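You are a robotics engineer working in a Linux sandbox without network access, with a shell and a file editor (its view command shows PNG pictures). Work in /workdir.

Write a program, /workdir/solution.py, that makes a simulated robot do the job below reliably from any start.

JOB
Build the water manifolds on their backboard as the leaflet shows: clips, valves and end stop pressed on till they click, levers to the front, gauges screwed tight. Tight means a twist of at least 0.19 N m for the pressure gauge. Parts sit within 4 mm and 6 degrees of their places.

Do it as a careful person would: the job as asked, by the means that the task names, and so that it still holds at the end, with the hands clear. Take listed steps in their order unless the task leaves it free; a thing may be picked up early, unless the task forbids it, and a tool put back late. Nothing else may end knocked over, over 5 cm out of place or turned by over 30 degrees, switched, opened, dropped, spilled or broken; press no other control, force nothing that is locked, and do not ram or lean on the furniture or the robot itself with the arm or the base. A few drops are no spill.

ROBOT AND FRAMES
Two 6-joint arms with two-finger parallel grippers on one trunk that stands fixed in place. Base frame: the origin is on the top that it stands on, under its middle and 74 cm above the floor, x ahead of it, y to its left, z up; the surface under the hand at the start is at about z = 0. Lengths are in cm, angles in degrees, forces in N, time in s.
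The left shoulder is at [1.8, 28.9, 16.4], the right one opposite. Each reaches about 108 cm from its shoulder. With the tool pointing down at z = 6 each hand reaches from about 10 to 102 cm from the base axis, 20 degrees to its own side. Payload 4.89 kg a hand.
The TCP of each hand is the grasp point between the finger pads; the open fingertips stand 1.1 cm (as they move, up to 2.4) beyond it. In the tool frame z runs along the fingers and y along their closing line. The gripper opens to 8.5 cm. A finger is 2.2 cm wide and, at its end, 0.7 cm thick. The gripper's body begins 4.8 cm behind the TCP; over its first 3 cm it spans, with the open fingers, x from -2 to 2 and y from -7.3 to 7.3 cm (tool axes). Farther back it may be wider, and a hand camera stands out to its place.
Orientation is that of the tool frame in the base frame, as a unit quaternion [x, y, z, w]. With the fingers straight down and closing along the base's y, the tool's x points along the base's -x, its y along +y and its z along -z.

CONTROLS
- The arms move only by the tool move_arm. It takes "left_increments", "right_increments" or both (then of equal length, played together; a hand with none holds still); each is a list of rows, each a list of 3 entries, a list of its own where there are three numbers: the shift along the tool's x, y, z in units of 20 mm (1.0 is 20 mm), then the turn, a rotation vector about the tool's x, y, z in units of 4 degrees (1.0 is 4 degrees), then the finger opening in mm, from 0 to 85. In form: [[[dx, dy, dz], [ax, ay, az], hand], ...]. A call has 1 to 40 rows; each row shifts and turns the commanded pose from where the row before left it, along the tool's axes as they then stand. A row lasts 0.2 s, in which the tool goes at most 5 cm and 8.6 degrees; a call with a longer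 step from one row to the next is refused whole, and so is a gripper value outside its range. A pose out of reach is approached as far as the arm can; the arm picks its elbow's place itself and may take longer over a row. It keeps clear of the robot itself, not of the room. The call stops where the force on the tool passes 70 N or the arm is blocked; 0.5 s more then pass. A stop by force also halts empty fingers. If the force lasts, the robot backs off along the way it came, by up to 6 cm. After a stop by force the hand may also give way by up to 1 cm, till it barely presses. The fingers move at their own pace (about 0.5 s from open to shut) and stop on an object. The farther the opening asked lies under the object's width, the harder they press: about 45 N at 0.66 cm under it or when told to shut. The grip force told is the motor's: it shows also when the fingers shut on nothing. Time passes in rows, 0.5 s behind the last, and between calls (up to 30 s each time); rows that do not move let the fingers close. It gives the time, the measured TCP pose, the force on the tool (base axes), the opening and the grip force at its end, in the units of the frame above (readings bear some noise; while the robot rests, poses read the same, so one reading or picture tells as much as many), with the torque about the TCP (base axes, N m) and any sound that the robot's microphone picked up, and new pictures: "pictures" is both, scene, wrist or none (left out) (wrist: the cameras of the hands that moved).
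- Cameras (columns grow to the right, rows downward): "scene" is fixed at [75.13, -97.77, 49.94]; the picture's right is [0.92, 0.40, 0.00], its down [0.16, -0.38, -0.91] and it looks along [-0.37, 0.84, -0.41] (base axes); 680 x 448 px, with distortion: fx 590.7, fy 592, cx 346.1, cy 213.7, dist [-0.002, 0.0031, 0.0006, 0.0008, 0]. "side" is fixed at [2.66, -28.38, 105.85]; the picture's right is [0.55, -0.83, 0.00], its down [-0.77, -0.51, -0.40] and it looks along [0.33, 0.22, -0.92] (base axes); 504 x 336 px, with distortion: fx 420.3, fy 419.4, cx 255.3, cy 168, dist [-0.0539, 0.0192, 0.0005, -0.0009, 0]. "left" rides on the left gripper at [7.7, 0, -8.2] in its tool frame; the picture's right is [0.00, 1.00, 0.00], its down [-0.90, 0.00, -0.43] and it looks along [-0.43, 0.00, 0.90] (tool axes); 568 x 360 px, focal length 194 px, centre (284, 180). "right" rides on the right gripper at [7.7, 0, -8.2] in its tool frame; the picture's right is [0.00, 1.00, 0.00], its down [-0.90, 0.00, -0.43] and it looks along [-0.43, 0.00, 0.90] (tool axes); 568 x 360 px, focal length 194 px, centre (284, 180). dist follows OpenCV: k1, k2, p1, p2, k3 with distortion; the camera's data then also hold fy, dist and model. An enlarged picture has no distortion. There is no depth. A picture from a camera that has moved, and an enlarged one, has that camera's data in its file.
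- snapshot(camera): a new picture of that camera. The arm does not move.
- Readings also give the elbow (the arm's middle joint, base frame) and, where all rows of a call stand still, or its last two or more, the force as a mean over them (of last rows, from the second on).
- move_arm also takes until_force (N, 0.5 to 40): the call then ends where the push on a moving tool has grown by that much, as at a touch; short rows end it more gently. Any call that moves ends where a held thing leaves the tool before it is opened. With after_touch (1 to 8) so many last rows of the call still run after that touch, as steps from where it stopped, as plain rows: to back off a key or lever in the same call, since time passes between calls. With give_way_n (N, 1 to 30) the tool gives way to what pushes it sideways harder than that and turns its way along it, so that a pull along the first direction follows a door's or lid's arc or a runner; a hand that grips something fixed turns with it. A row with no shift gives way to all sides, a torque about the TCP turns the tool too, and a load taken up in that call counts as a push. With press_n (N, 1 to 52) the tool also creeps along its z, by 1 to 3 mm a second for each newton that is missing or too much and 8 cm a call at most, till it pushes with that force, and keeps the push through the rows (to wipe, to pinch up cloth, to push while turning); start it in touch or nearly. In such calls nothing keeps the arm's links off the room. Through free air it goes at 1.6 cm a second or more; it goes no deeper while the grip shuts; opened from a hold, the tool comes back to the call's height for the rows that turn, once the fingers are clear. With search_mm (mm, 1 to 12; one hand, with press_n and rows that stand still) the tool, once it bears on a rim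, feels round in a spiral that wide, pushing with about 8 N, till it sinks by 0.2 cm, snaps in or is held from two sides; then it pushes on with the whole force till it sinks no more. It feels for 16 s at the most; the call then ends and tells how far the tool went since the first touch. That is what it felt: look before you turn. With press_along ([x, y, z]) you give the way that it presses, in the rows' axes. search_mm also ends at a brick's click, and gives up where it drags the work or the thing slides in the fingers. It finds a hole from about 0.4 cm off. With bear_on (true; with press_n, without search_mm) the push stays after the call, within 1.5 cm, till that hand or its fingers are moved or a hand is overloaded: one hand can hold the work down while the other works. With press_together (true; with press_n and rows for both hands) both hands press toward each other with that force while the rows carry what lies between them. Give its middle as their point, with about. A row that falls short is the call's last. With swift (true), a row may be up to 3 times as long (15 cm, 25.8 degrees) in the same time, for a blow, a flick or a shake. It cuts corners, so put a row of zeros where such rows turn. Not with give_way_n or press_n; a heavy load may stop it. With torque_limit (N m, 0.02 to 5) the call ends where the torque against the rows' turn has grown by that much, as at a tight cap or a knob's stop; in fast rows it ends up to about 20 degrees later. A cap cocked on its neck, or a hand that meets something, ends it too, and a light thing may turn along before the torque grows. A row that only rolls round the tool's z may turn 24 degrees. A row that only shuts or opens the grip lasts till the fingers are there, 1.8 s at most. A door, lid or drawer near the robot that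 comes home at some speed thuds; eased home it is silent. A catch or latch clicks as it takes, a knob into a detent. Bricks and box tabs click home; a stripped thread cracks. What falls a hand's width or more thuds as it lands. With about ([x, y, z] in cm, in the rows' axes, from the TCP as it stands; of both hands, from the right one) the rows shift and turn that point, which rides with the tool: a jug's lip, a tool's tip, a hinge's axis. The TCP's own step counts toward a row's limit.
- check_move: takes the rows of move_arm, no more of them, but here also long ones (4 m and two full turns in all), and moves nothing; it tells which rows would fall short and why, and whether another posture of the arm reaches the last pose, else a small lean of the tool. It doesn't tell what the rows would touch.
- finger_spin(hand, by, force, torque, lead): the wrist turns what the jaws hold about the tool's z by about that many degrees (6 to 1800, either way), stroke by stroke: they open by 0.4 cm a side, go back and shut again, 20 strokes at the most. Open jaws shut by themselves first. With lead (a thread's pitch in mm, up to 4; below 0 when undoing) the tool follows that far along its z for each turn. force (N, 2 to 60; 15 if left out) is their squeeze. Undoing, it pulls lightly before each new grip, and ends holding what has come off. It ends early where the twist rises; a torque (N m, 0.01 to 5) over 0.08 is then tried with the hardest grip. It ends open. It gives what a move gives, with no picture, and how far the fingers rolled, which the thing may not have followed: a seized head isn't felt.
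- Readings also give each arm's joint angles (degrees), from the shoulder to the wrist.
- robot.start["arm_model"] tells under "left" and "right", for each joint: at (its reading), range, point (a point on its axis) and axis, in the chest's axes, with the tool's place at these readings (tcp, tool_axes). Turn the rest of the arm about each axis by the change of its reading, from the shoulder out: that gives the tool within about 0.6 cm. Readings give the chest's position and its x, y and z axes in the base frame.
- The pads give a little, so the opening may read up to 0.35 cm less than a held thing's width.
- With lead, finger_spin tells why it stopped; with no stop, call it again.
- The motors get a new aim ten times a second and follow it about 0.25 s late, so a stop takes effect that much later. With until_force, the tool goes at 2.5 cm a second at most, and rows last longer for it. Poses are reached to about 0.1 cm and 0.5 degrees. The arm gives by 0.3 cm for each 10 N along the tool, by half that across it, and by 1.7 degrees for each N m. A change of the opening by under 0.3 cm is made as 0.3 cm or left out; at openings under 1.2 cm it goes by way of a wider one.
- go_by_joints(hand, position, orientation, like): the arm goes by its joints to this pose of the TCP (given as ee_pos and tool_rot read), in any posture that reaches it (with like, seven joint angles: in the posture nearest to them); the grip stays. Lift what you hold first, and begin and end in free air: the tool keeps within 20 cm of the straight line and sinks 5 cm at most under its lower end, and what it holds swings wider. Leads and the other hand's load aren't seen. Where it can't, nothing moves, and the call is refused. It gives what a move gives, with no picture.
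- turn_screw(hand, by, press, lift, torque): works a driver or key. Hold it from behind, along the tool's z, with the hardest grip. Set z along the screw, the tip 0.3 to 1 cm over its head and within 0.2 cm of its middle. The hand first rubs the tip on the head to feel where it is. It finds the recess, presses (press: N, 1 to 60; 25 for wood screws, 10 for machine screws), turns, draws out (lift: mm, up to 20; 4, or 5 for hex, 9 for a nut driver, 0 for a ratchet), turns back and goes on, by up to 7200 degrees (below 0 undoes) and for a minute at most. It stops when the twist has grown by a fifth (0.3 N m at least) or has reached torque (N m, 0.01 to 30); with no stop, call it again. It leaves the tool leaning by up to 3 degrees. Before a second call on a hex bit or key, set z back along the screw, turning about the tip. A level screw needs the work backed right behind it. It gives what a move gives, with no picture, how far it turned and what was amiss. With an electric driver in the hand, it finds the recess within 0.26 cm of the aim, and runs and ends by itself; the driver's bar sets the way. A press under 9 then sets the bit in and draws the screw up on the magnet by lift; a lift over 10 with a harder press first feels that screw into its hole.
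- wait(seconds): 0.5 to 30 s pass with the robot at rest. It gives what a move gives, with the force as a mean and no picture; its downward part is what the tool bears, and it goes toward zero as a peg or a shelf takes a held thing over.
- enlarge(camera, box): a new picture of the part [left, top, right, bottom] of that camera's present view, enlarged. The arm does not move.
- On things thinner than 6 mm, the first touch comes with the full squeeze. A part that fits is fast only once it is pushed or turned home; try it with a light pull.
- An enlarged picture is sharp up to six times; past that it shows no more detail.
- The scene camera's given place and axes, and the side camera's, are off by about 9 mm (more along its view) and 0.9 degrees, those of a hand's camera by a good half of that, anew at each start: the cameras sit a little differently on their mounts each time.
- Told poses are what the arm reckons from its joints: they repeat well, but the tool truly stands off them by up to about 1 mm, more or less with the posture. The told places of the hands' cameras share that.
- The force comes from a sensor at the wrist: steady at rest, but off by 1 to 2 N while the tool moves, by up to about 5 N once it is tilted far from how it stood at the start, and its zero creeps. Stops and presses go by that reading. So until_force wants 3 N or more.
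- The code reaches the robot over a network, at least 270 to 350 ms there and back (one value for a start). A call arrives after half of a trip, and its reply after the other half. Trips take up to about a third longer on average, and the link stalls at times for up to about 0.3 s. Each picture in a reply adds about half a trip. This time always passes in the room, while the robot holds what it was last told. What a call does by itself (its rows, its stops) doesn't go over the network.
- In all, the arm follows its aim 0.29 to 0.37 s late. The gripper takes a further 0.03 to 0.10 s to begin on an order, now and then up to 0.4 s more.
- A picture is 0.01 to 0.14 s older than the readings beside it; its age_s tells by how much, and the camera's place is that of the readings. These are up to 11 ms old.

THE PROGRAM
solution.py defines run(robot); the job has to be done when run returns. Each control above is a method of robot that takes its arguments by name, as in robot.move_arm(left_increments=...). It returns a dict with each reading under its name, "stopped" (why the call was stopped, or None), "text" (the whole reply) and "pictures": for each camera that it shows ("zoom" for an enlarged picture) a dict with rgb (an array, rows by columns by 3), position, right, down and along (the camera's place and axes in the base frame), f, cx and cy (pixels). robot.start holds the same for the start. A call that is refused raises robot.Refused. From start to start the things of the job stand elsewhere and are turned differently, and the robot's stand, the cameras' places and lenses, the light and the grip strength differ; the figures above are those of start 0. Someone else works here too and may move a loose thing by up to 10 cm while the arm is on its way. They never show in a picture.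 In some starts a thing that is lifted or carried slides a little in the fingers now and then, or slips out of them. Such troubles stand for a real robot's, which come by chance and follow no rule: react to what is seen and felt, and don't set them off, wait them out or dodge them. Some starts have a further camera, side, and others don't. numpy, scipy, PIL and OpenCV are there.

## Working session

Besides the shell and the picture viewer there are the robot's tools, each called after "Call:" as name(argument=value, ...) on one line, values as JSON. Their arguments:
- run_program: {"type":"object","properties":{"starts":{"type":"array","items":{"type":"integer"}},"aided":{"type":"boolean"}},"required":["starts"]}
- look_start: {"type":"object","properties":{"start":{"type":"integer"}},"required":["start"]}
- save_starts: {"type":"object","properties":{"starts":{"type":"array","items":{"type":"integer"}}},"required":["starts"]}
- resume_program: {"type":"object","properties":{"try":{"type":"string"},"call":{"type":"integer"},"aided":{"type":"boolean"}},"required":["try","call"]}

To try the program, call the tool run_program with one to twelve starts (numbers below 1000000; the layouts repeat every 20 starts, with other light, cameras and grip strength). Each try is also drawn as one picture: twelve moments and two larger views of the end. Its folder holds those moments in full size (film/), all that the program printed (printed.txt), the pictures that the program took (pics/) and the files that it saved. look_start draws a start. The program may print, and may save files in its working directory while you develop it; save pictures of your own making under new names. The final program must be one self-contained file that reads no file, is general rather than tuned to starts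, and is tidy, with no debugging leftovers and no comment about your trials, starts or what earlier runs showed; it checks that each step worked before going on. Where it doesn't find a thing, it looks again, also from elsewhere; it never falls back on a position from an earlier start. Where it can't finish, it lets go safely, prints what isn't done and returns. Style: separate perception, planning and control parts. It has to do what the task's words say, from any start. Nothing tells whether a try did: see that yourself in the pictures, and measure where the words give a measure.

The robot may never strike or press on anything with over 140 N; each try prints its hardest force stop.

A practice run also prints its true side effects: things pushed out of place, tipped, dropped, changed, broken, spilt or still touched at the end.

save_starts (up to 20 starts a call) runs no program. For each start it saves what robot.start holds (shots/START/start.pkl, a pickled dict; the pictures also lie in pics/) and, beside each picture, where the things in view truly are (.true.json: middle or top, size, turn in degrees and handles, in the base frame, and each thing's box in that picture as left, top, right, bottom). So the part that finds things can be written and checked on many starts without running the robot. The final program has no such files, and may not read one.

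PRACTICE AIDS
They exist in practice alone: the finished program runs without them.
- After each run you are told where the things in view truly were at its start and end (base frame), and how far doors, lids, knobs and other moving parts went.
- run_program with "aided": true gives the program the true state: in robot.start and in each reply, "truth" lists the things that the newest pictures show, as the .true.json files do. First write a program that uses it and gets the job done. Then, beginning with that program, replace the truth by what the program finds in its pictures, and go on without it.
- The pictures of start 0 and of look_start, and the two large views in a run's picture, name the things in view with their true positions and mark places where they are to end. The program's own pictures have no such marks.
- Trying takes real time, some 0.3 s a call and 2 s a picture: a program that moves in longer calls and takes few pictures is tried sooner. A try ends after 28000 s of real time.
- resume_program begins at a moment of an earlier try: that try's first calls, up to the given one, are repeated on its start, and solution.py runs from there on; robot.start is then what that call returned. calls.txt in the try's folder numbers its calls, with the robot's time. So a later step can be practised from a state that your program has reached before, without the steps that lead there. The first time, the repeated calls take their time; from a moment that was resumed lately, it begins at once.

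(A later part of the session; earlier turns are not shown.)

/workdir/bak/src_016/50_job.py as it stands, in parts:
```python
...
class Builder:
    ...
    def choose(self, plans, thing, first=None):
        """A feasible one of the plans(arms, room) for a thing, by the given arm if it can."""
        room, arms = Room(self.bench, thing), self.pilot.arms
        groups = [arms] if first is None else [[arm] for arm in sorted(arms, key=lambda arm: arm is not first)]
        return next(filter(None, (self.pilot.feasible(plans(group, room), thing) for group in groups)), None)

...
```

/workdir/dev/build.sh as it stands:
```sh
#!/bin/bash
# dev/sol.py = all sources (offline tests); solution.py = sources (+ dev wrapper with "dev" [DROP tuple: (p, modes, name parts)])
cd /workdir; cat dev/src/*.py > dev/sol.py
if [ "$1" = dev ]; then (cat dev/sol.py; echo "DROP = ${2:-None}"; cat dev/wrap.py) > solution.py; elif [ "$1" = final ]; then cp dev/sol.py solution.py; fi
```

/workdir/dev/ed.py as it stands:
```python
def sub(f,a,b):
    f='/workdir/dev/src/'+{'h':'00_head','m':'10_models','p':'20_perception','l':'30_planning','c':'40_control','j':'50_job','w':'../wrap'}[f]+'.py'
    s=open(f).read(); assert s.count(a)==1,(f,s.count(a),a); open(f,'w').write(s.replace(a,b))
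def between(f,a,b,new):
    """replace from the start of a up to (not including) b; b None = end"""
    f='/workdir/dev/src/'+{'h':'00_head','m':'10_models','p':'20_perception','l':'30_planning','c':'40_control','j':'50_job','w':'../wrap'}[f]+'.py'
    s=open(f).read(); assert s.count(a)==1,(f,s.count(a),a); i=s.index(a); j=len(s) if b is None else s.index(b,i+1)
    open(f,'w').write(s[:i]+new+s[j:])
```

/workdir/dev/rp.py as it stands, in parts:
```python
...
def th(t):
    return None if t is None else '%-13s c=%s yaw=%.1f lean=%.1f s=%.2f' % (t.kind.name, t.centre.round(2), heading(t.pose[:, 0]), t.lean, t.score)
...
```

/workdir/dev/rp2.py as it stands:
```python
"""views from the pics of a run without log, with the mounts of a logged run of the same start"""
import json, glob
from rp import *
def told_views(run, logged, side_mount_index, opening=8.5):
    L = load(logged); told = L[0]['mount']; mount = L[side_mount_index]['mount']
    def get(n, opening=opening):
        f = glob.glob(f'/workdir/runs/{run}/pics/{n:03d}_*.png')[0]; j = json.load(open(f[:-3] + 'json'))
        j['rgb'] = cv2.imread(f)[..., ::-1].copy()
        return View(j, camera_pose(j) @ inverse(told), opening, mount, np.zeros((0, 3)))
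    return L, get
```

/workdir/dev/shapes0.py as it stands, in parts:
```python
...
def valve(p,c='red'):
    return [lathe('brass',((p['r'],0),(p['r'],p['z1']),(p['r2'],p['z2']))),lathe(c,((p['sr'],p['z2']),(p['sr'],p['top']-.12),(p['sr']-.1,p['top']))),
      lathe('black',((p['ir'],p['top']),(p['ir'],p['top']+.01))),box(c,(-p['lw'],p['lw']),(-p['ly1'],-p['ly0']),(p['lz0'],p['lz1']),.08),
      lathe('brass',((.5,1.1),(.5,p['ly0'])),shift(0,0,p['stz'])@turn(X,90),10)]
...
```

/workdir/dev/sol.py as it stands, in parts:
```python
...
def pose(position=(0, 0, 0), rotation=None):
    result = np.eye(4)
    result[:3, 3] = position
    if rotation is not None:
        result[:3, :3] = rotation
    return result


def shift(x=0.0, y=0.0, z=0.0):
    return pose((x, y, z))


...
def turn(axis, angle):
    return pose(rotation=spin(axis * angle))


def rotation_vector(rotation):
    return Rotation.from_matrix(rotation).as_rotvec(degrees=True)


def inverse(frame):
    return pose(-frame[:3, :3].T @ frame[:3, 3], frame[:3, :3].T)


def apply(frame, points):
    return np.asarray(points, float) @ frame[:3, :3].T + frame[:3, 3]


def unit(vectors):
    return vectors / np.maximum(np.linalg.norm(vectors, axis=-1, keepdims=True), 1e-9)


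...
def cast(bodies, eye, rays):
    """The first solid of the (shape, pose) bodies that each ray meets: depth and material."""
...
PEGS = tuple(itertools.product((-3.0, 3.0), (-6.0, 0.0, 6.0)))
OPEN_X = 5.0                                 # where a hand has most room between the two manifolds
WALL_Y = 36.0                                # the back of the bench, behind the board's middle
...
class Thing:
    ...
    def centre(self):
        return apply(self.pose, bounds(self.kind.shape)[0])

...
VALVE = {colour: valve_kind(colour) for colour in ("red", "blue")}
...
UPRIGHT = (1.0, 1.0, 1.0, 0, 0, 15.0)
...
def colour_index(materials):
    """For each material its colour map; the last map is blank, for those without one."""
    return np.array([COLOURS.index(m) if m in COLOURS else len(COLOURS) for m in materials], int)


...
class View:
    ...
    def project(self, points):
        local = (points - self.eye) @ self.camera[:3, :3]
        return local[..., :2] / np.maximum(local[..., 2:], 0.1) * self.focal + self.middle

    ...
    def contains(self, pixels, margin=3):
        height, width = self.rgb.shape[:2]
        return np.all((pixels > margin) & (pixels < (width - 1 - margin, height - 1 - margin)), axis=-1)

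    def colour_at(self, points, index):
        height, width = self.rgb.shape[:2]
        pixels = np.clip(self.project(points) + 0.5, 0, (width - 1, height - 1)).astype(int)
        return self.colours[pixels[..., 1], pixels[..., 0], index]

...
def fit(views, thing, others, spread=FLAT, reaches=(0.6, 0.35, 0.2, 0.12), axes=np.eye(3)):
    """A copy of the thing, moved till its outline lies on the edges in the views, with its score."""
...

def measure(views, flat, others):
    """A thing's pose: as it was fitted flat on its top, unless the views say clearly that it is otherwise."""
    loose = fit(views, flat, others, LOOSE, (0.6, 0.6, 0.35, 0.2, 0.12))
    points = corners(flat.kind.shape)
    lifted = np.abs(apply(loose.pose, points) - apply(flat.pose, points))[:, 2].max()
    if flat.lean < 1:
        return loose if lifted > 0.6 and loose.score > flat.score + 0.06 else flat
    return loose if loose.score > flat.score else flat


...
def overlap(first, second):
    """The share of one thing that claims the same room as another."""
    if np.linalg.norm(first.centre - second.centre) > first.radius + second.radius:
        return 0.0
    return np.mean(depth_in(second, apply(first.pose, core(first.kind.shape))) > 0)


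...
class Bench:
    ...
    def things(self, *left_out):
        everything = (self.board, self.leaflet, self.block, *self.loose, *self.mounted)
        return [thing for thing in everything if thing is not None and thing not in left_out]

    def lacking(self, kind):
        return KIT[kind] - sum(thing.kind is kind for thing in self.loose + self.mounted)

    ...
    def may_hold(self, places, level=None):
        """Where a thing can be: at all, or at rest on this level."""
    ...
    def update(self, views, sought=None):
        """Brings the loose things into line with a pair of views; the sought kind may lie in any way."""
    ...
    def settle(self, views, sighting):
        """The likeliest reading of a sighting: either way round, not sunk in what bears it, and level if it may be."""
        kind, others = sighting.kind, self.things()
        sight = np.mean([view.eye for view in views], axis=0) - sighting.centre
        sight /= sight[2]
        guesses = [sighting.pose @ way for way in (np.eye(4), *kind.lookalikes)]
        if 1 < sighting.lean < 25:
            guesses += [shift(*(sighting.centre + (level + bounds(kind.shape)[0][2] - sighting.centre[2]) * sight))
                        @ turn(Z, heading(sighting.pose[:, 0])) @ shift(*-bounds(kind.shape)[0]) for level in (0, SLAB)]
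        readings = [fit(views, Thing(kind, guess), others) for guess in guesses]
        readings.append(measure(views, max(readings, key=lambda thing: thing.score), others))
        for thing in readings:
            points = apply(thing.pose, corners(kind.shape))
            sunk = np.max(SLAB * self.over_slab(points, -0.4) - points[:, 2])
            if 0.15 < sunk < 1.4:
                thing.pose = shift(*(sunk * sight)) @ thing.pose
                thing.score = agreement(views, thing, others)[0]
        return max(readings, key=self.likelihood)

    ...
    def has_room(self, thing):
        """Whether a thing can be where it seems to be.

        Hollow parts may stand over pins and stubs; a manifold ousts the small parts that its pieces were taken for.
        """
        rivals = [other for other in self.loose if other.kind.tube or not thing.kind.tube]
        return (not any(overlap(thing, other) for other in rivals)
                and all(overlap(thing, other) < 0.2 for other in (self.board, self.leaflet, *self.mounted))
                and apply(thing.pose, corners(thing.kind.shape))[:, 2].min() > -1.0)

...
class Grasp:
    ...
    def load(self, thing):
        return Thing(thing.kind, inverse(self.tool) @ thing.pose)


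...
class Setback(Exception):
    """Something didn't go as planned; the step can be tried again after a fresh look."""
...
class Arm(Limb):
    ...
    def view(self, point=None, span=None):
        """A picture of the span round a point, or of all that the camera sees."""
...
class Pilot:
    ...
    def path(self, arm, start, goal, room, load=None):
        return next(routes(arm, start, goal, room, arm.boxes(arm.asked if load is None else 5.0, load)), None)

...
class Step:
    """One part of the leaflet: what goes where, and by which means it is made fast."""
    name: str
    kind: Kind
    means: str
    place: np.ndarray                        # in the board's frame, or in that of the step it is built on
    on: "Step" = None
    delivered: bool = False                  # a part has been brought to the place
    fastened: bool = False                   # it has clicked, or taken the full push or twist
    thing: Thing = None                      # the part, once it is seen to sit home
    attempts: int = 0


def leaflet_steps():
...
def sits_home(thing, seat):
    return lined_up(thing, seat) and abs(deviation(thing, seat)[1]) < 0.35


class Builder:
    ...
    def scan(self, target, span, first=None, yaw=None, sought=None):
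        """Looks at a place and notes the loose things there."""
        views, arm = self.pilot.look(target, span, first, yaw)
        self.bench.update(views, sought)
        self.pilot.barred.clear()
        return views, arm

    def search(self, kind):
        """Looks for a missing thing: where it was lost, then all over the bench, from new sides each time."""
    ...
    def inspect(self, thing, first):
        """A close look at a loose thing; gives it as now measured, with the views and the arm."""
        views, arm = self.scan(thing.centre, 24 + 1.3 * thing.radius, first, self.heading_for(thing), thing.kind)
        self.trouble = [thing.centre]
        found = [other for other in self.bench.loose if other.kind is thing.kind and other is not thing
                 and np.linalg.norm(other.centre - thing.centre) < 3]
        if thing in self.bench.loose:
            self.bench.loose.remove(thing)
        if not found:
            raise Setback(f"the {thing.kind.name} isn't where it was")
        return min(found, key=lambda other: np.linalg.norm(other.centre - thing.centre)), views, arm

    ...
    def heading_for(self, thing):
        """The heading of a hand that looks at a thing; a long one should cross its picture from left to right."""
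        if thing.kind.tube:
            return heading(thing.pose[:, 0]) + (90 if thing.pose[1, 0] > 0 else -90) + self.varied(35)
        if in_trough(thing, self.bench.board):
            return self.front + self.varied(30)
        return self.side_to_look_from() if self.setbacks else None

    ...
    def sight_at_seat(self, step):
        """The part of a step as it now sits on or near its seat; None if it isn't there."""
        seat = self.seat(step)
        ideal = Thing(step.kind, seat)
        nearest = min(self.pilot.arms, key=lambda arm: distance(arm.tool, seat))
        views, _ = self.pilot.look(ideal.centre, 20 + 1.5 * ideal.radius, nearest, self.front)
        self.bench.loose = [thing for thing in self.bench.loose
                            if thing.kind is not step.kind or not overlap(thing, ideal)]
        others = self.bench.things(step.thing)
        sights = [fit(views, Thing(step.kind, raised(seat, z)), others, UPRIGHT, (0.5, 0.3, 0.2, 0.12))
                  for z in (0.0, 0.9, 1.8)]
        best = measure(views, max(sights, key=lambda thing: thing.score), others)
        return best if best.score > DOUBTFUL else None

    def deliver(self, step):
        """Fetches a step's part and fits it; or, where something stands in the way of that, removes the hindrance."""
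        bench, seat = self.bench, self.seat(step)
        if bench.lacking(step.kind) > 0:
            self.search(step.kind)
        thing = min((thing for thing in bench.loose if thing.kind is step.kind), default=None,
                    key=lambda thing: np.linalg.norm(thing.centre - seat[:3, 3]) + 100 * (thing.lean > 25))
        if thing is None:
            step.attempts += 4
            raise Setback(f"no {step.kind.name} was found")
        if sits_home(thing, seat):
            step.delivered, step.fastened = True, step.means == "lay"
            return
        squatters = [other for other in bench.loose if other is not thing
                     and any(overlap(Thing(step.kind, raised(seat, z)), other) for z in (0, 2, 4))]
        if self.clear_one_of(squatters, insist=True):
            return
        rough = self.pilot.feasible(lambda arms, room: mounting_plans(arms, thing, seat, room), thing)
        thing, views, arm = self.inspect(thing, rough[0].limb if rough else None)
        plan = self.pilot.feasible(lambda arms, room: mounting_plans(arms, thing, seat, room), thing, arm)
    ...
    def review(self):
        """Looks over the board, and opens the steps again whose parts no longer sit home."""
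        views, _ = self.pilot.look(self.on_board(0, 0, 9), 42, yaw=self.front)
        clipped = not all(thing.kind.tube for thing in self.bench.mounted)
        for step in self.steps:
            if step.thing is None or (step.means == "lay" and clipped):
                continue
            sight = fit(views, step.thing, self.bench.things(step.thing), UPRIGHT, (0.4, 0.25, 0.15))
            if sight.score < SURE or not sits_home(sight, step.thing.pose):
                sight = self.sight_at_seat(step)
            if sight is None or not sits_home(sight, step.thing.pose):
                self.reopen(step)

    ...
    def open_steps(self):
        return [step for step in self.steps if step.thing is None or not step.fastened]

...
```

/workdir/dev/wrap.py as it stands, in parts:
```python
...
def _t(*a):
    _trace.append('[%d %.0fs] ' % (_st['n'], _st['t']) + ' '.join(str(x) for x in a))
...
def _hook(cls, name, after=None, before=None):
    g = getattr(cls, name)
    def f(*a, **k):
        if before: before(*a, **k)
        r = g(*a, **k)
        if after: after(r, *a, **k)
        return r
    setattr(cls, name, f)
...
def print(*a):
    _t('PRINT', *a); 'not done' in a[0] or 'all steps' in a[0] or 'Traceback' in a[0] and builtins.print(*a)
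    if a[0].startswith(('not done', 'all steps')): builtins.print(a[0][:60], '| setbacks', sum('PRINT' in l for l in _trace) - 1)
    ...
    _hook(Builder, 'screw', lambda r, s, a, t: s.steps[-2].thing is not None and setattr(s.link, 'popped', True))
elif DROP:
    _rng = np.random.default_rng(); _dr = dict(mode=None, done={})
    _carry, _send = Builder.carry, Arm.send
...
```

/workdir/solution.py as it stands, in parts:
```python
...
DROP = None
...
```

```bash
cd /workdir && python3 - <<'E'
import sys; sys.path.insert(0,'dev')
from ed import *
sub('m','''OPEN_X = 5.0 ''','''LEVER = tuple(itertools.product((-0.4, 0, 0.4), (-1.95,), np.linspace(2.9, 6.7, 8)))      # points in a valve's lever
OPEN_X = 5.0 ''')
sub('p','''def measure(views, flat, others):''','''def lever_evidence(view, valve, others, rolls):
    """For each roll of a valve about its axis, how much of its lever a view shows, less how much it shows missing."""
    points = np.vstack([apply(valve.pose @ turn(Z, roll), LEVER) for roll in rolls])
    barrel, colours = (valve.kind.shape[:3], valve.pose), valve.kind.anchor[1]
    depth, behind = cast([barrel, *view.robot, *(other.body for other in others)], view.eye, unit(points - view.eye))
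    telling = (depth > np.linalg.norm(points - view.eye, axis=1)) & ~np.isin(behind, colours)
    votes = telling * view.contains(view.project(points)) * (view.colour_at(points, colour_index(colours)) - 0.5)
    return votes.reshape(len(rolls), -1).mean(1)


def facing(views, thing, others):
    """A valve turned to where the views show its lever, as its barrel fits them in any heading; else the thing."""
    if thing.kind not in VALVE.values():
        return thing
    rolls = np.arange(0, 360, 10)
    evidence = np.mean([lever_evidence(view, thing, others, rolls) for view in views], axis=0)
    gain = evidence.max() - evidence[0]
    if gain < 0.15:
        return thing
    rolled = fit(views, Thing(thing.kind, thing.pose @ turn(Z, rolls[evidence.argmax()])), others)
    return rolled if rolled.score + 0.3 * gain > thing.score else thing


def measure(views, flat, others):''')
sub('p','''        kind, others = sighting.kind, self.things()
''','''        kind, others = sighting.kind, self.things()
        sighting = facing(views, sighting, others)
''')
sub('p','''        return (not any(overlap(thing, other) for other in rivals)
''','''        return (self.may_hold(thing.centre[None])[0] and not any(overlap(thing, other) for other in rivals)
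''')
sub('j','''        best = measure(views, max(sights, key=lambda thing: thing.score), others)
''','''        best = measure(views, facing(views, max(sights, key=lambda thing: thing.score), others), others)
''')
sub('j','''            sight = fit(views, step.thing, self.bench.things(step.thing), UPRIGHT, (0.4, 0.25, 0.15))
''','''            others = self.bench.things(step.thing)
            sight = facing(views, fit(views, step.thing, others, UPRIGHT, (0.4, 0.25, 0.15)), others)
''')
between('j','''        views, arm = self.scan(thing.centre, 24 + 1.3''','''        if not found:''','''        self.trouble = [thing.centre]
        try:
            views, arm = self.scan(thing.centre, 24 + 1.3 * thing.radius, first, self.heading_for(thing), thing.kind)
        finally:
            self.bench.loose = [other for other in self.bench.loose if other is not thing]
        found = [other for other in self.bench.loose
                 if other.kind is thing.kind and np.linalg.norm(other.centre - thing.centre) < 3]
''')
sub('j','''    attempts: int = 0
''','''    attempts: int = 0
    sources: list = field(default_factory=list)      # the places to which the hand has gone for a part
''')
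between('j','''    def deliver(self, step):''','''        if sits_home(thing, seat):
            step.delivered, step''','''    def choose(self, step):
        """The loose part to fetch for a step: a near and upright one, unless it has been tried in vain."""
        def cost(thing):
            tries = sum(np.linalg.norm(thing.centre - source) < 2 for source in step.sources)
            return np.linalg.norm(thing.centre - self.seat(step)[:3, 3]) + 100 * (thing.lean > 25) + 40 * tries

        if self.bench.lacking(step.kind) > 0 or step.attempts % 8 == 0:
            self.search(step.kind)
        thing = min((thing for thing in self.bench.loose if thing.kind is step.kind), default=None, key=cost)
        if thing is None:
            step.attempts += 4
            raise Setback(f"no {step.kind.name} was found")
        step.sources.append(thing.centre)
        return thing

    def deliver(self, step):
        """Fetches a step's part and fits it; or, where something stands in the way of that, removes the hindrance."""
        bench, seat, thing = self.bench, self.seat(step), self.choose(step)
''')
E
cat dev/src/30_planning.py
```

```text
# ======================================================================================
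# Planning
# ======================================================================================

ROOMY, SNUG = 1.6, 0.1                       # the clearances kept on the way and at a grasp
ARM_ROOM = 1.0                               # and that of the arm's links
BERTH = 4.0                                  # and that between the two arms
SLACK = 0.8                                  # by how much a way may fall short of these where there is no other
HOVER = 9.0                                  # the height over a grasp from which the hand comes down
SKYLINE = 12.5                               # long ways lead over any loose thing, wherever it stands
FULLY_OPEN = 8.5


class Linkage:
    """The kinematics of one arm, from the robot's own description of it."""
    HOME = np.array([0.0, 0, 0, 90, 90, 90, 0])
    UPPER_ARM, ARM = slice(11), slice(28)    # which of its balls cover the upper arm, and all but the hand
    MOVING = slice(5, None)                  # and which can be moved out of the way

    def __init__(self, model, chest):
        self.at, self.range = np.array(model["at"]), np.array(model["range"])
        self.points, self.axes = apply(chest, model["point"]), np.array(model["axis"]) @ chest[:3, :3].T
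        axes = Rotation.from_matrix(np.transpose(model["tool_axes"])).as_matrix()
        self.tool = chest @ pose(model["tcp"], axes)
        self.base = self.points[0]

    def forward(self, angles):
        """The tool's pose, and a point on each joint's axis with its direction."""
        frame, points, axes = np.eye(4), [], []
        for point, axis, angle in zip(self.points, self.axes, angles - self.at):
            points.append(apply(frame, point))
            axes.append(frame[:3, :3] @ axis)
            rotation = spin(axis * angle)
            frame = frame @ pose(point - rotation @ point, rotation)
        return frame @ self.tool, np.array(points), np.array(axes)

    def solve(self, goal):
        """The joint angles for a tool pose, with the elbow up and the wrist unflipped; None if there are none."""
        angles = self.HOME.copy()
        tool = self.forward(angles)[0]
        wrist = apply(goal, (0, 0, -24))
        angles[0] = wrap(heading(wrist - self.base) - heading(tool[:3, 3] - self.base)) * self.axes[0, 2]
        tool, _, axes = self.forward(angles)
        angles[6] = wrap(heading(goal[:, 1]) - heading(tool[:, 1])) * axes[6, 2]
        for _ in range(25):
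            tool, points, axes = self.forward(angles)
            error = np.append(goal[:3, 3] - tool[:3, 3], rotation_vector(goal[:3, :3] @ tool[:3, :3].T))
            if np.abs(error).max() < 0.01:
                angles[6] = wrap(angles[6])
                return angles
            jacobian = np.hstack([np.radians(np.cross(axes, tool[:3, 3] - points)), axes])
            step = jacobian @ np.linalg.solve(jacobian.T @ jacobian + 1e-4 * np.eye(6), error)
            angles += step / max(1.0, np.abs(step).max() / 25)
        return None

    def balls(self, angles):
        """Balls (x, y, z, radius) that cover the arm from its shoulder to its hand."""
        tool, (hub, shoulder, _, elbow, *wrist), _ = self.forward(angles)
        palm, neck, camera = apply(tool, ((0, 0, -4), (0, 0, -11), (8, 0, -11)))
        links = ((hub, hub + 1.1 * (shoulder - hub), 7.0, 3), (shoulder, elbow + shoulder - hub, 6.0, 8),
                 (elbow + shoulder - hub, elbow, 6.5, 3), (elbow, wrist[0], 5.5, 8), (wrist[0], wrist[1], 5.5, 3),
                 (wrist[1], wrist[2], 5.5, 3), (wrist[2], palm, 5.5, 5), (neck, camera, 3.0, 2))
        return np.vstack([np.linspace((*a, radius), (*b, radius), count) for a, b, radius, count in links])

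    def allows(self, angles, slack=0.0):
        """Whether a posture keeps off the joints' ends and off the wrist's dead points."""
        if angles is None:
            return False
        spare = np.minimum(angles - self.range[:, 0], self.range[:, 1] - angles)[np.ptp(self.range, axis=1) > 0]
        return min(spare.min(), 74 - abs(angles[5] - 90), angles[3] - 8) > 4 - 3 * slack

    def strain(self, angles):
        """How awkward a posture is: 0 for a half-bent elbow and an unwound wrist."""
        return ((angles[3] - 95) / 60) ** 2 * 0.5 + (angles[6] / 175) ** 2 * 0.5 + ((angles[5] - 90) / 60) ** 2 * 0.3


def box_corners(boxes):
    return boxes[:, (0, 1, 2), np.array(list(itertools.product((0, 1), repeat=3)))].reshape(-1, 3)


def box_gap(tool, boxes, points):
    """The least distance from each point to boxes in the tool frame; below zero it lies in one."""
    local = apply(inverse(tool), points)[:, None]
    beyond = np.maximum(boxes[..., 0] - local, local - boxes[..., 1])
    return np.min(np.linalg.norm(np.maximum(beyond, 0), axis=2) + np.minimum(beyond.max(2), 0), axis=1)


def ball_gap(first, second):
    return np.min(cdist(first[:, :3], second[:, :3]) - first[:, 3:] - second[:, 3])


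class Room:
    """The obstacles round the arms, for asking how far a hand or an arm keeps from them."""

    def __init__(self, bench, *left_out):
        self.bench = bench
        points = np.vstack([[(0, 0, 0)], *(apply(t.pose, skin(t.kind.shape)) for t in bench.things(*left_out))])
        self.for_arm, self.for_hand = cKDTree(points), cKDTree(np.vstack([points, skin(TRUNK)]))

    def gap(self, tool, boxes):
        """The least distance from boxes in the tool frame to anything, as far as it is under ROOMY."""
        low, high = boxes[..., 0], boxes[..., 1]
        tips = apply(tool, box_corners(boxes))
        gap = min(ROOMY, np.min(tips[:, 2] - SLAB * self.bench.over_slab(tips)), self.bench.wall_gap(tips).min() - 2)
        reach = np.linalg.norm(high - low, axis=1) / 2 + ROOMY
        for k, near in enumerate(self.for_hand.query_ball_point(apply(tool, (low + high) / 2), reach)):
            if near:
                gap = min(gap, box_gap(tool, boxes[k:k + 1], self.for_hand.data[near]).min())
        return gap

    def is_bare(self, frame, footprint):
        """Whether a box that stands on the bench has room all round."""
        ground = apply(frame, np.linspace(footprint[0, :, 0], footprint[0, :, 1], 5))
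        near = self.for_hand.query_ball_point(frame[:3, 3], np.linalg.norm(footprint) + ROOMY)
        return (self.bench.wall_gap(ground).min() > 4
                and np.all(box_gap(frame, footprint, self.for_hand.data[near]) > ROOMY))

    def arm_gap(self, balls, tool, boxes):
        """The least distance from an arm to anything, or from its hand to its own upper arm."""
        arm, upper = balls[Linkage.ARM], balls[Linkage.UPPER_ARM]
        gaps = (self.for_arm.query(arm[:, :3])[0], self.bench.wall_gap(arm[:, :3]) - 2, arm[:, 2])
        return min(np.min(gaps - arm[:, 3]), np.min(box_gap(tool, boxes, upper[:, :3]) - upper[:, 3]))


@dataclass(eq=False)
class Limb:
    """What planning needs to know of an arm."""
    side: str
    linkage: Linkage
    mount: np.ndarray

    def boxes(self, opening, load=None):
        """Boxes round the hand and round its load, a thing whose pose is given in the tool frame."""
        boxes = hand_boxes(opening, self.mount[:3, 3])
        if load is None:
            return boxes
        points = apply(load.pose, corners(load.kind.shape))
        return np.vstack([boxes, [np.column_stack([points.min(0), points.max(0)])]])

    def effort(self, tool, room, load=None):
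        """How awkward it is for the arm to hold this pose; infinite where it can't."""
        angles = self.linkage.solve(tool)
        if (not self.linkage.allows(angles)
                or room.arm_gap(self.linkage.balls(angles), tool, self.boxes(5, load)) <= ARM_ROOM):
            return np.inf
        trespass = max(46 - np.linalg.norm((tool[:3, 3] - self.linkage.base * (1, -1, 1))[:2]), 0)
        return self.linkage.strain(angles) + trespass / 8

    def access(self, tool, opening, room, load=None):
        """How awkward it is for the arm to come to this pose along its fingers, or to leave it so."""
        hover = backed(tool, HOVER)
        if room.gap(hover, self.boxes(opening)) < ROOMY - SLACK:
            return np.inf
        return (self.effort(tool, room, load) + self.effort(hover, room, load)) / 2

    def swept(self, poses, load=None):
        """Balls that cover the arm and its load in all these poses."""
        postures = [angles for angles in map(self.linkage.solve, poses) if angles is not None]
        balls = [self.linkage.balls(angles) for angles in postures]
        if load is not None:
            points = skin(load.kind.shape)
            points = points[np.unique((points / 3).round(), axis=0, return_index=True)[1]]
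            balls += [np.column_stack([apply(tool @ load.pose, points), np.full(len(points), 2.0)]) for tool in poses]
        return np.vstack(balls)


def raised(tool, by):
    return shift(z=by) @ tool


def backed(tool, by):
    return tool @ shift(z=-by)


def sweep(limb, start, end, spare, slack, cramped):
    """The tool's poses as the joints turn evenly from one pose to another; None if it isn't clear.

    spare(tool, balls) tells the room to spare at the hand, at the arm, and toward the other arm.
    From a cramped start it is enough that none of them gets less than it has been.
    """
    first, last = limb.linkage.solve(start), limb.linkage.solve(end)
    if first is None or not limb.linkage.allows(last, slack):
        return None
    poses, least = [], np.where((cramped, cramped, True), -np.inf, -slack)
    for angles in np.linspace(first, last, int(np.abs((last - first) * (2, 2, 0, 2, 1, 1, 1)).max() / 6) + 2):
        poses.append(limb.linkage.forward(angles)[0])
        gaps = spare(poses[-1], limb.linkage.balls(angles))
        if np.any(gaps < least):
            return None
        least = np.maximum(least, np.minimum(gaps - (0.2, 0.2, 1.0), -slack))
    return poses


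def routes(limb, start, goal, room, boxes, other=None):
    """Clear ways between two poses: up, across (turning early or late) and down; roomy and low ones first."""
    def spare(tool, balls):
        return np.array([room.gap(tool, boxes) - ROOMY, room.arm_gap(balls, tool, boxes) - ARM_ROOM,
                         0.0 if other is None else ball_gap(balls, other) - BERTH])

    level = min(start[2, 3], goal[2, 3])
    if np.linalg.norm((goal - start)[:2, 3]) > 8:
        drops = [tool[2, 3] - apply(tool, box_corners(boxes))[:, 2].min() for tool in (start, goal)]
        level = max(level, SKYLINE + max(drops))
    stages = [(slack, False, rise) for slack in (0.0, SLACK) for rise in (0, 2, 4, 7, 11, 16, 22, 30)]
    stages += [(SLACK, True, rise) for rise in (11, 22, 4)]
    bends = [(late, 0.0) for late in (0.0, 0.5, 1.0)] + [(0.3, aside) for aside in (18, -18)] * (other is not None)
    for (slack, cramped, rise), (late, aside) in itertools.product(stages, bends):
        first, last = (raised(tool, max(level + rise - tool[2, 3], 0)) for tool in (start, goal))
        if min(room.gap(tool, boxes) for tool in ([last] if cramped else [first, last])) < ROOMY - slack:
            continue
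        way = (last - first)[:3, 3]
        middle = shift(*(late * way + aside * unit(np.cross(way, Z)))) @ first
        before = sweep(limb, first, middle, spare, slack, cramped) if late else [first]
        after = before and sweep(limb, middle, last, spare, slack, cramped)
        if after:
            yield [[first], before[1:] + after[1:], [goal]]


def viewpoint(limb, target, height, yaw, aside=0.0):
    """The tool pose whose camera looks down on the target from this height, clear of the fingers."""
    tool = downward((0, 0, 0), yaw)
    eye = target + apply(tool, (0.2 * height, aside, -height))
    return shift(*(eye - apply(tool, limb.mount[:3, 3]))) @ tool


def stereo_choices(limbs, target, height, room, yaw=None):
    """Pairs of viewpoints over a target, or else beside it; the easiest first, or those nearest a heading."""
    for slants in ((0.0,), (-0.6, 0.6)):
        choices = []
        for limb, way, lift, slant in itertools.product(limbs, range(0, 360, 30), (0, 8, 16), slants):
            pair = [viewpoint(limb, target, height + lift, way, (slant + side) * height) for side in (-0.2, 0.2)]
            if min(room.gap(tool, limb.boxes(FULLY_OPEN)) for tool in pair) >= ROOMY:
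                effort = max(limb.effort(tool, room) for tool in pair)
                choices.append((effort + lift / 4 + (0 if yaw is None else abs(wrap(way - yaw)) / 45), limb, pair))
        choices.sort(key=lambda choice: choice[0])
        for limb in dict.fromkeys(choice[1] for choice in choices):
            yield from [choice[1:] for choice in choices if choice[1] is limb and np.isfinite(choice[0])][:5]


def parking_choices(limb, swept, room):
    """High poses for an idle arm with their distance from the other arm's way, the most fitting first."""
    outward, choices = np.sign(limb.linkage.base[1]), []
    workplace = np.array([(*room.bench.board.centre[:2], z, 20) for z in (10, 30, 50)])
    for bearing, (radius, height) in itertools.product(range(-45, 121, 15), ((36, 42), (30, 54), (26, 64))):
        place = limb.linkage.base * (1, 1, 0) + radius * spin(Z * outward * bearing) @ X + height * Z
        tool = downward(place, 180 + outward * bearing)
        if room.bench.wall_gap(place[None])[0] > 12 and np.isfinite(limb.effort(tool, room)):
            balls = limb.swept([tool])
            gap = ball_gap(balls[Linkage.MOVING], swept)
            merit = min(gap, 10) + 0.3 * min(ball_gap(balls, workplace), 10) - 0.02 * abs(bearing) - 0.03 * height
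            choices.append((merit, gap, tool))
    return [choice[1:] for choice in sorted(choices, key=lambda choice: -choice[0])]


@dataclass
class Grasp:
    """A way for a hand to take a thing."""
    limb: Limb
    tool: np.ndarray
    width: float
    opening: float
    cost: float

    def load(self, thing):
        return Thing(thing.kind, inverse(self.tool) @ thing.pose)


def free_opening(limb, tool, width, room):
    """The opening that leaves the fingers most room round a thing of this width, and that room."""
    return max(((min(room.gap(tool, limb.boxes(width + play)), 0.8 * play), width + play)
                for play in (1.4, 1.0, 0.7, 0.5)), key=lambda option: option[0])[::-1]


def tightness(gap):
    return 4 * max(0.6 - gap, 0)


def rate_grasps(limbs, candidates, room):
    """Those of the (tool, width, cost) candidates that a hand can take, the best first."""
    grasps = []
    for (tool, width, cost), limb in itertools.product(candidates, limbs):
        opening, gap = free_opening(limb, tool, width, room)
        if gap >= SNUG and room.gap(tool, limb.boxes(width)) >= SNUG - 0.05:
            grasps.append(Grasp(limb, tool, width, opening, cost + limb.access(tool, opening, room) + tightness(gap)))
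    return sorted((grasp for grasp in grasps if np.isfinite(grasp.cost)), key=lambda grasp: grasp.cost)


def grips_from_above(thing):
    return [(thing.pose @ downward(np.add(grip.tips, Z * tip_reach(grip.width)), yaw), grip.width, 1.5 * rank)
            for rank, grip in enumerate(thing.kind.grips) for yaw in grip.yaws]


def pinch(thing, tips):
    """How the fingers shut on a thing with their tips at this pose: (tool, width, cost), or None if they can't."""
    points = apply(inverse(tips) @ thing.pose, skin(thing.kind.shape))
    points = points[np.abs(points[:, 0]) < 2.2]
    inset = np.min((1.1, thing.kind.girth + 1, 1.9) - np.abs(points + (0, 0, 1.9)), axis=1)
    near = np.abs(points[:, 1]) < thing.kind.girth
    between, well_between = points[near & (inset > -0.05)], points[near & (inset > 0.25)]
    if len(well_between) < 4:
        return None
    low, high = between[:, 1].min(), between[:, 1].max()
    width = high - low
    contacts = [between[np.abs(between[:, 1] - side) < 0.08][:, ::2] for side in (low, high)]
    skew = max(cdist(*contacts).min() - 0.3, 0) / max(width, 0.1)
    step = np.array([0, (low + high) / 2, -tip_reach(width)])
    hand = np.array([*finger_boxes(width + 0.4), palm_box(width)])
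    if width < 0.7 or skew > 0.45 or box_gap(pose(step), hand, points).min() < 0.1:
        return None
    return tips @ pose(step), width, 4 * skew + 3 * (width - np.ptp(well_between[:, 1]))


def closing_lines(thing):
    """Directions along which the fingers might shut on a thing, each with a cost for meeting it askew."""
    up = thing.pose[:3, 2]
    lines = [(unit(np.cross(up, Z)), 0.0)] if 5 < thing.lean < 175 else []
    lines += [(axis, 0.0) for axis in ([up] if thing.kind.round else thing.pose[:3, :3].T) if abs(axis[2]) < 0.75]
    for way in (spin(Z * yaw) @ X for yaw in range(0, 180, 15)):
        lines.append((way, 0.1 + 6 * abs(way @ up) * np.sqrt(1.001 - (way @ up) ** 2) + 1.5 * (not thing.kind.round)))
    return [(sign * line, cost) for line, cost in lines for sign in (1, -1)]


def slant(tool):
    """A cost for a hand that doesn't point down, and more for fingers that stand one above the other."""
    return (angle_between(tool[:3, 2], -Z) / 57) ** 3 + 1.5 * tool[2, 1] ** 2


def pinches(thing, limb, room, pitches):
    """For each closing line and pitch of the hand, the best (tool, width, cost) by which to take a fallen thing."""
    handles = list(enumerate(apply(thing.pose, thing.kind.handles)))
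    for (line, askew), pitch in itertools.product(closing_lines(thing), pitches):
        across = unit(np.cross(line, -Z))
        axes = np.column_stack([across, line, np.cross(across, line)]) @ spin(Y * pitch)
        options = []
        for (rank, handle), depth in itertools.product(handles, (0.9, 0.6, 0.35, 0.1, -0.3)):
            extra = askew + 0.2 * rank + 1.2 * (0.9 - depth)
            found = None if any(extra > option[2] for option in options) else pinch(
                thing, pose(handle + depth * axes[:, 2], axes))
            if found is not None:
                tool, width, cost = found
                gap = room.gap(tool, limb.boxes(width + 0.5))
                if gap >= SNUG:
                    options.append((tool, width, cost + extra + tightness(gap)))
        if options:
            yield min(options, key=lambda option: option[2])


@lru_cache(maxsize=None)
def toppling(kind):
    """Ways in which gravity may point in a kind's frame, the leans at which it then comes to rest, and its falls."""
    middle = np.average([solid.centre for solid in kind.shape], axis=0,
                        weights=[np.prod(solid.high - solid.low) for solid in kind.shape])
    arms = corners(kind.shape)[ConvexHull(corners(kind.shape)).vertices] - middle
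    start = down = unit(np.random.default_rng(0).normal(size=(3000, 3)))
    for _ in range(300):
        foot = arms[np.argmax(down @ arms.T, axis=1)]
        down = unit(down - 0.04 * unit(foot - np.sum(foot * down, axis=1, keepdims=True) * down))
    return start, np.degrees(np.arccos(-down[:, 2])), np.max(start @ arms.T, axis=1) - np.max(down @ arms.T, axis=1)


def unrest(kind, rotation):
    """A cost for letting go of a thing with this rotation: for the lean it will end with, and for its fall."""
    downs, leans, falls = toppling(kind)
    near = downs @ -rotation[2] > np.cos(np.radians(14))
    return leans[near].mean() / 25 + 0.5 * falls[near].mean()


def turnings(thing, tool, boxes):
    """The (cost, rotation) in which a hand that took a thing at this pose can best set it down."""
    upward = unit(np.cross(thing.pose[:3, 2], Z))
    turns = [upward * thing.lean * share for share in (1, 0.85, 0.7, 0.55, 0.4, 0.25, 0)]
    turns += [tool[:3, 1] * angle for angle in range(-135, 136, 15)] + [tool[:3, 0] * a for a in (-40, -25, 25, 40)]
    body, hand = apply(thing.pose, corners(thing.kind.shape)), apply(tool, box_corners(boxes))
    options = [(np.inf, None)]
    for way in map(spin, turns):
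        turned = pose(rotation=way) @ tool
        if np.min(hand @ way[2]) > np.min(body @ way[2]) + 0.15 and turned[2, 2] < -0.25:
            rotation = way @ thing.pose[:3, :3]
            exact = angle_between(rotation[:, 2], Z) < 0.1
            options.append((unrest(thing.kind, rotation) + slant(turned) - 0.8 * exact, rotation))
    return min(options, key=lambda option: option[0])


def at_rest(thing, rotation):
    """The thing's pose with this rotation, its middle over the origin and its foot on the bench."""
    frame = pose(rotation=rotation)
    centre = apply(frame, bounds(thing.kind.shape)[0])
    return shift(-centre[0], -centre[1], -apply(frame, corners(thing.kind.shape))[:, 2].min()) @ frame


def free_spots(limb, thing, room):
    """Other bare places, inside the ground on which things have been seen to rest; the most open first."""
    bench, bases = room.bench, limb.linkage.base * np.array([(0, 0, 0), (1, 1, 0), (1, -1, 0)])
    slab = apply(bench.board.pose, corners(BOARD.shape))[:, :2]
    hull = ConvexHull(np.vstack([slab, *bench.footing])).equations
    grid = apply(bench.board.pose, [(x, y, 0) for x in range(-48, 49, 4) for y in range(-32, 13, 4)])
    grid = grid[np.all(grid[:, :2] @ hull[:, :2].T + hull[:, 2] < 2, axis=1) & ~bench.over_slab(grid, 3)]
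    space, away = room.for_hand.query(grid + Z)[0], np.linalg.norm(grid - thing.centre, axis=1)
    merit = np.minimum(space, 10) + 0.3 * np.minimum(cdist(grid, bases).min(1), 34) - 0.05 * away
    order = np.argsort(-merit)
    return grid[order][(space[order] > 3) & (away[order] > 5)][:20]


def deliveries(grasp, load, goals, room, gap):
    """Those goals for a held thing at which the hand can let go of it, the easiest first."""
    options = []
    for goal in goals:
        tool = goal @ inverse(load.pose)
        clear = room.gap(tool, grasp.limb.boxes(grasp.width + 1.0))
        if clear >= gap:
            options.append((grasp.limb.access(tool, grasp.width + 1.0, room, load) + 2 * max(1.0 - clear, 0), goal))
    return [goal for cost, goal in sorted(options, key=lambda option: option[0]) if np.isfinite(cost)]


def mounting_plans(limbs, thing, seat, room):
    """(grasp, goal) pairs that bring a thing to its seat, if it is upright enough."""
    if thing.lean > 50:
        return
    yaws = range(0, 360, 30) if thing.kind.round else (0, 180) if thing.kind is CLIP else (0,)
    for grasp in rate_grasps(limbs, grips_from_above(thing), room):
        for goal in deliveries(grasp, grasp.load(thing), [seat @ turn(Z, yaw) for yaw in yaws], room, SNUG)[:2]:
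            yield grasp, goal


def setting_down(grasp, load, rotation, spots, room):
    """Poses on bare spots in which a held thing can be left with this rotation, in any heading."""
    length = np.argmax(np.ptp(corners(load.kind.shape), axis=0))
    rest = at_rest(load, spin(-Z * heading(rotation[:, length])) @ rotation)
    points = apply(rest, corners(load.kind.shape))
    footprint = np.array([np.column_stack([points.min(0), points.max(0)])])
    yaws = heading(room.bench.board.pose[:, 0]) + np.arange(0, 360, 30 if load.radius < 10 else 15)
    for spot in spots:
        frames = [shift(*spot) @ turn(Z, yaw) for yaw in yaws]
        goals = [frame @ rest for frame in frames if room.is_bare(frame, footprint)]
        yield from deliveries(grasp, load, goals, room, 0.1)[:2]


def clearing_plans(limbs, thing, room):
    """(grasp, goal) pairs that bring a thing to a bare spot; those first that leave it most nearly upright."""
    spots = free_spots(limbs[0], thing, room)
    for pitches in (range(-60, 61, 15), (-37, -23, -8, 8, 23, 37)):
        options = []
        for tool, width, cost in pinches(thing, limbs[0], room, pitches):
            remains, rotation = turnings(thing, tool, limbs[0].boxes(width + 1.0))
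            if rotation is not None:
                options.append((cost + slant(tool) + remains, (tool, width, cost), rotation))
        for _, candidate, rotation in sorted(options, key=lambda option: option[0]):
            for grasp in rate_grasps(limbs, [candidate], room):
                for goal in itertools.islice(setting_down(grasp, grasp.load(thing), rotation, spots, room), 3):
                    yield grasp, goal


def in_trough(thing, board):
    """Whether a thing lies low between the places of the two manifolds."""
    return np.all(np.abs(apply(inverse(board.pose), thing.centre)) < (SADDLE_X, 3, CLIP_Z))


def ways_out(thing, room):
    """Level shifts that take a hemmed-in thing to where a hand has more room, the best first."""
    board, points = room.bench.board.pose, apply(thing.pose, skin(thing.kind.shape))
    if in_trough(thing, room.bench.board):
        x, y, _ = apply(inverse(board) @ thing.pose, thing.kind.handles[-1])
        ways = ((OPEN_X - x, -y, 0), (OPEN_X - x, 0, 0), (0, -y, 0), (3, 0, 0))
        return [board[:3, :3] @ way for way in ways if np.linalg.norm(way) > 0.3]
    walls = room.for_hand.data[room.for_hand.data[:, 2] > points[:, 2].min() + 0.5]
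    gaps, nearest = cKDTree(walls).query(points)
    away = unit(np.sum((points - walls[nearest]) / (gaps[:, None] + 0.3) ** 3, axis=0) * (1, 1, 0))
    return [4 * away, 2 * away]


def dragging_plans(limbs, thing, room):
    """(limb, tool, way) for shut fingertips to rest on a low thing and draw it along, the best first."""
    points = apply(thing.pose, skin(thing.kind.shape))
    crests = [points[np.argmax(points[:, 2] - 3 * np.linalg.norm(points[:, :2] - handle[:2], axis=1) ** 2)]
              for handle in apply(thing.pose, thing.kind.handles)]
    yaws = heading(room.bench.board.pose[:, 0]) + np.arange(0, 360, 45)
    stances = [(0, 0), *((side * pitch, side) for side in (1, -1) for pitch in (0, 7, 14, 22, 30))]
    for way in ways_out(thing, room) if np.ptp(points[:, 2]) < 6 else ():
        options = []
        for crest, yaw, (pitch, edge), limb in itertools.product(crests, yaws, stances, limbs):
            tool = downward(crest, yaw, pitch) @ shift(x=0.8 * edge, z=-tip_reach(SHUT))
            stations = (shift(*(share * way - 0.2 * Z)) @ tool for share in np.linspace(0, 1, 7))
            if all(room.gap(station, limb.boxes(SHUT)) > 0 for station in stations):
                off_centre = 0.3 * np.linalg.norm(crest - thing.centre)
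                cost = tightness(room.gap(tool, limb.boxes(SHUT))) + abs(edge) + off_centre
                options.append((cost + limb.access(tool, FULLY_OPEN, room), limb, tool))
        options.sort(key=lambda option: option[0])
        yield from [(limb, tool, way) for cost, limb, tool in options if np.isfinite(cost)][:6]


def neighbours(bench, thing, seat):
    """The other loose things that stand close enough to a thing or to its seat to hinder a hand, nearest first."""
    def apart(other):
        return cdist(apply(other.pose, skin(other.kind.shape)), [thing.centre, seat[:3, 3]]).min()

    return sorted((other for other in bench.loose if other is not thing and apart(other) < 8), key=apart)
```

```bash
cd /workdir && python3 - <<'E'
import sys; sys.path.insert(0,'dev')
from ed import *
sub('w','''elif DROP:
''','''elif DROP == 'roll':
    _rolled = {}
    def _roll(r, s, t, a):
        name = s.open_steps()[0].name; by = {'red valve on outlet 2': -60, 'blue valve on outlet 2': 150}.get(name)
        if by and name not in _rolled:
            _rolled[name] = 1; r[0].pose = r[0].pose @ turn(Z, by); _t('ROLLED', by)
    _hook(Builder, 'inspect', _roll)
elif DROP:
''')
E
dev/build.sh dev "'roll'"; cat > /tmp/t1.py <<'E'
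import sys,re,glob,os; sys.path.insert(0,'/workdir/dev')
from rp2 import *
from multiprocessing import Pool
L,get=told_views('043_start231','044_start231',19)
b=bench(L,82); vs=[get(477),get(482)]
for y in (101,89,180,0):
    b.loose=[t for t in b.loose if np.linalg.norm(t.centre[:2]-(25.4,38.5))>2]+[Thing(VALVE['blue'],shift(25.43,38.71,1.8)@turn(Z,y),.7)]
    b.update(vs,VALVE['blue']); print(y,[th(t) for t in b.loose if t.kind is VALVE['blue'] and t.centre[0]<30])
b=bench(L,len(L)-1)
for pair in ((507,511),(645,649)):
  for mi in (19,41):
    L,get=told_views('043_start231','044_start231',mi); vs=[get(n) for n in pair]
    t=min(b.mounted,key=lambda t:np.linalg.norm(t.centre-(34.8,9,10.7))); o=b.things(t)
    f=fit(vs,t,o,UPRIGHT,(0.5,0.3,0.2,0.12)); print(pair,mi,th(f),'->',th(facing(vs,f,o)))
def one(run):
    out=[]
    L=load(run); lines=open(f'/workdir/runs/{run}/trace.txt').read().split('\n')
    for k,l in enumerate(lines):
        m=re.search(r'(scan \w+|seat|REVIEW) v(\d+)',l)
        if not m: continue
        n=int(m[2]); kind=m[1][:4]
        b=bench(L,min(n+1,len(L)-1)); vs=[view(L,n-1),view(L,n)]
        valves=[t for t in (b.loose if kind=='scan' else b.mounted[-1:] if kind=='seat' else b.mounted) if t.kind in VALVE.values()]
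        if kind=='scan':
            m2=re.search(r'inspect \w+ valve c=\[([^\]]*)\]',lines[k+1])
            if not m2: continue
            c=np.array(m2[1].split(),float); valves=[t for t in valves if np.linalg.norm(t.centre-c)<.3]
        for t in valves:
            o=b.things(t)
            if kind!='scan': t=fit(vs,t,o,UPRIGHT,(0.4,0.25,0.15))
            res=[]
            for roll in (0,45,100,150,-130,-70):
                s=t if roll==0 else fit(vs,Thing(t.kind,t.pose@turn(Z,roll)),o)
                f=facing(vs,s,o); res.append(np.linalg.norm(rotation_vector((inverse(t.pose)@f.pose)[:3,:3])))
            out.append((run,n,kind,round(t.lean),np.array(res)))
    return out
runs=[os.path.basename(r) for r in sorted(glob.glob('/workdir/runs/0[34]*')) if os.path.exists(r+'/log.pkl') and int(os.path.basename(r)[:3])>=35]
R=sum(Pool(os.cpu_count()).map(one,runs),[])
for kind in ('scan','seat','REVI'):
  for up in (1,0):
    a=np.array([x[4] for x in R if x[2]==kind and (x[3]<10)==up])
    if len(a): print(kind,up,len(a),'kept',(a[:,0]<.01).sum(),'recovered<6',(a[:,1:]<6).mean(0),'left>20',(a[:,1:]>20).sum(0), 'p98', np.percentile(a[:,1:],98))
print([(x[:4],x[4].round()) for x in R if x[4][0]>.01 or (x[3]<10 and x[4].max()>8)][:12])
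E
time OMP_NUM_THREADS=1 python3 /tmp/t1.py
```

```text
101 ['blue valve    c=[25.   38.46  6.  ] yaw=-61.3 lean=0.0 s=0.77']
89 ['blue valve    c=[25.   38.46  6.  ] yaw=-61.3 lean=0.0 s=0.77']
180 ['blue valve    c=[25.   38.46  6.  ] yaw=-61.4 lean=0.0 s=0.77']
0 ['blue valve    c=[25.   38.46  6.  ] yaw=-61.3 lean=0.0 s=0.77']
(507, 511) 19 blue valve    c=[34.87  8.86 10.76] yaw=-86.6 lean=0.0 s=0.52 -> blue valve    c=[35.71  8.67 10.76] yaw=61.4 lean=0.0 s=0.70
(507, 511) 41 blue valve    c=[34.76  8.74 10.79] yaw=-93.2 lean=0.0 s=0.02 -> blue valve    c=[35.56  7.89 10.79] yaw=37.8 lean=0.0 s=0.51
(645, 649) 19 blue valve    c=[34.87  8.75 10.75] yaw=-89.9 lean=0.0 s=0.62 -> blue valve    c=[35.72  8.53 10.75] yaw=59.9 lean=0.0 s=0.74
(645, 649) 41 blue valve    c=[34.66  8.72 10.91] yaw=-88.6 lean=0.0 s=0.04 -> blue valve    c=[34.66  8.72 10.91] yaw=-88.6 lean=0.0 s=0.04
scan 1 198 kept 197 recovered<6 [0.96 0.96 0.95 0.97 0.97] left>20 [4 3 5 4 2] p98 18.38301583204142
scan 0 54 kept 53 recovered<6 [0.61 0.44 0.37 0.37 0.28] left>20 [ 3 15 15 14 14] p98 30.000024496093552
seat 1 216 kept 216 recovered<6 [1. 1. 1. 1. 1.] left>20 [0 0 0 0 0] p98 0.24960148926043854
REVI 1 282 kept 282 recovered<6 [1. 1. 1. 1. 1.] left>20 [0 0 0 0 0] p98 1.1364673741633438
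[(('038_start200', 105, 'scan', 0), array([ 0.,  0., 14., 26., 27.,  0.])), (('038_start201', 92, 'scan', 0), array([26., 28., 30., 30., 30., 30.])), (('038_start204', 74, 'scan', 0), array([ 0., 12.,  0.,  0., 13., 10.])), (('038_start204', 88, 'scan', 0), array([ 0., 26., 21., 10., 21., 21.])), (('041_start214', 79, 'scan', 0), array([ 0.,  0.,  0., 11.,  0.,  0.])), (('041_start214', 93, 'scan', 0), array([ 0., 20.,  0., 20.,  0.,  9.])), (('041_start216', 74, 'scan', 0), array([ 0.,  0.,  0., 21.,  0.,  0.])), (('041_start217', 93, 'scan', 90), array([20., 15., 20., 20., 20., 20.])), (('042_start221', 88, 'scan', 0), array([ 0.,  0., 20.,  0.,  0.,  0.])), (('042_start224', 74, 'scan', 0), array([ 0., 12., 12., 21., 21.,  0.])), (('042_start224', 88, 'scan', 0), array([ 0., 28., 14.,  0.,  0., 11.])), (('042_start225', 81, 'scan', 0), array([  0.,   0.,   0., 145.,   0.,   0.]))]
real	2m42.544s
user	4m57.565s
sys	0m1.956s
```

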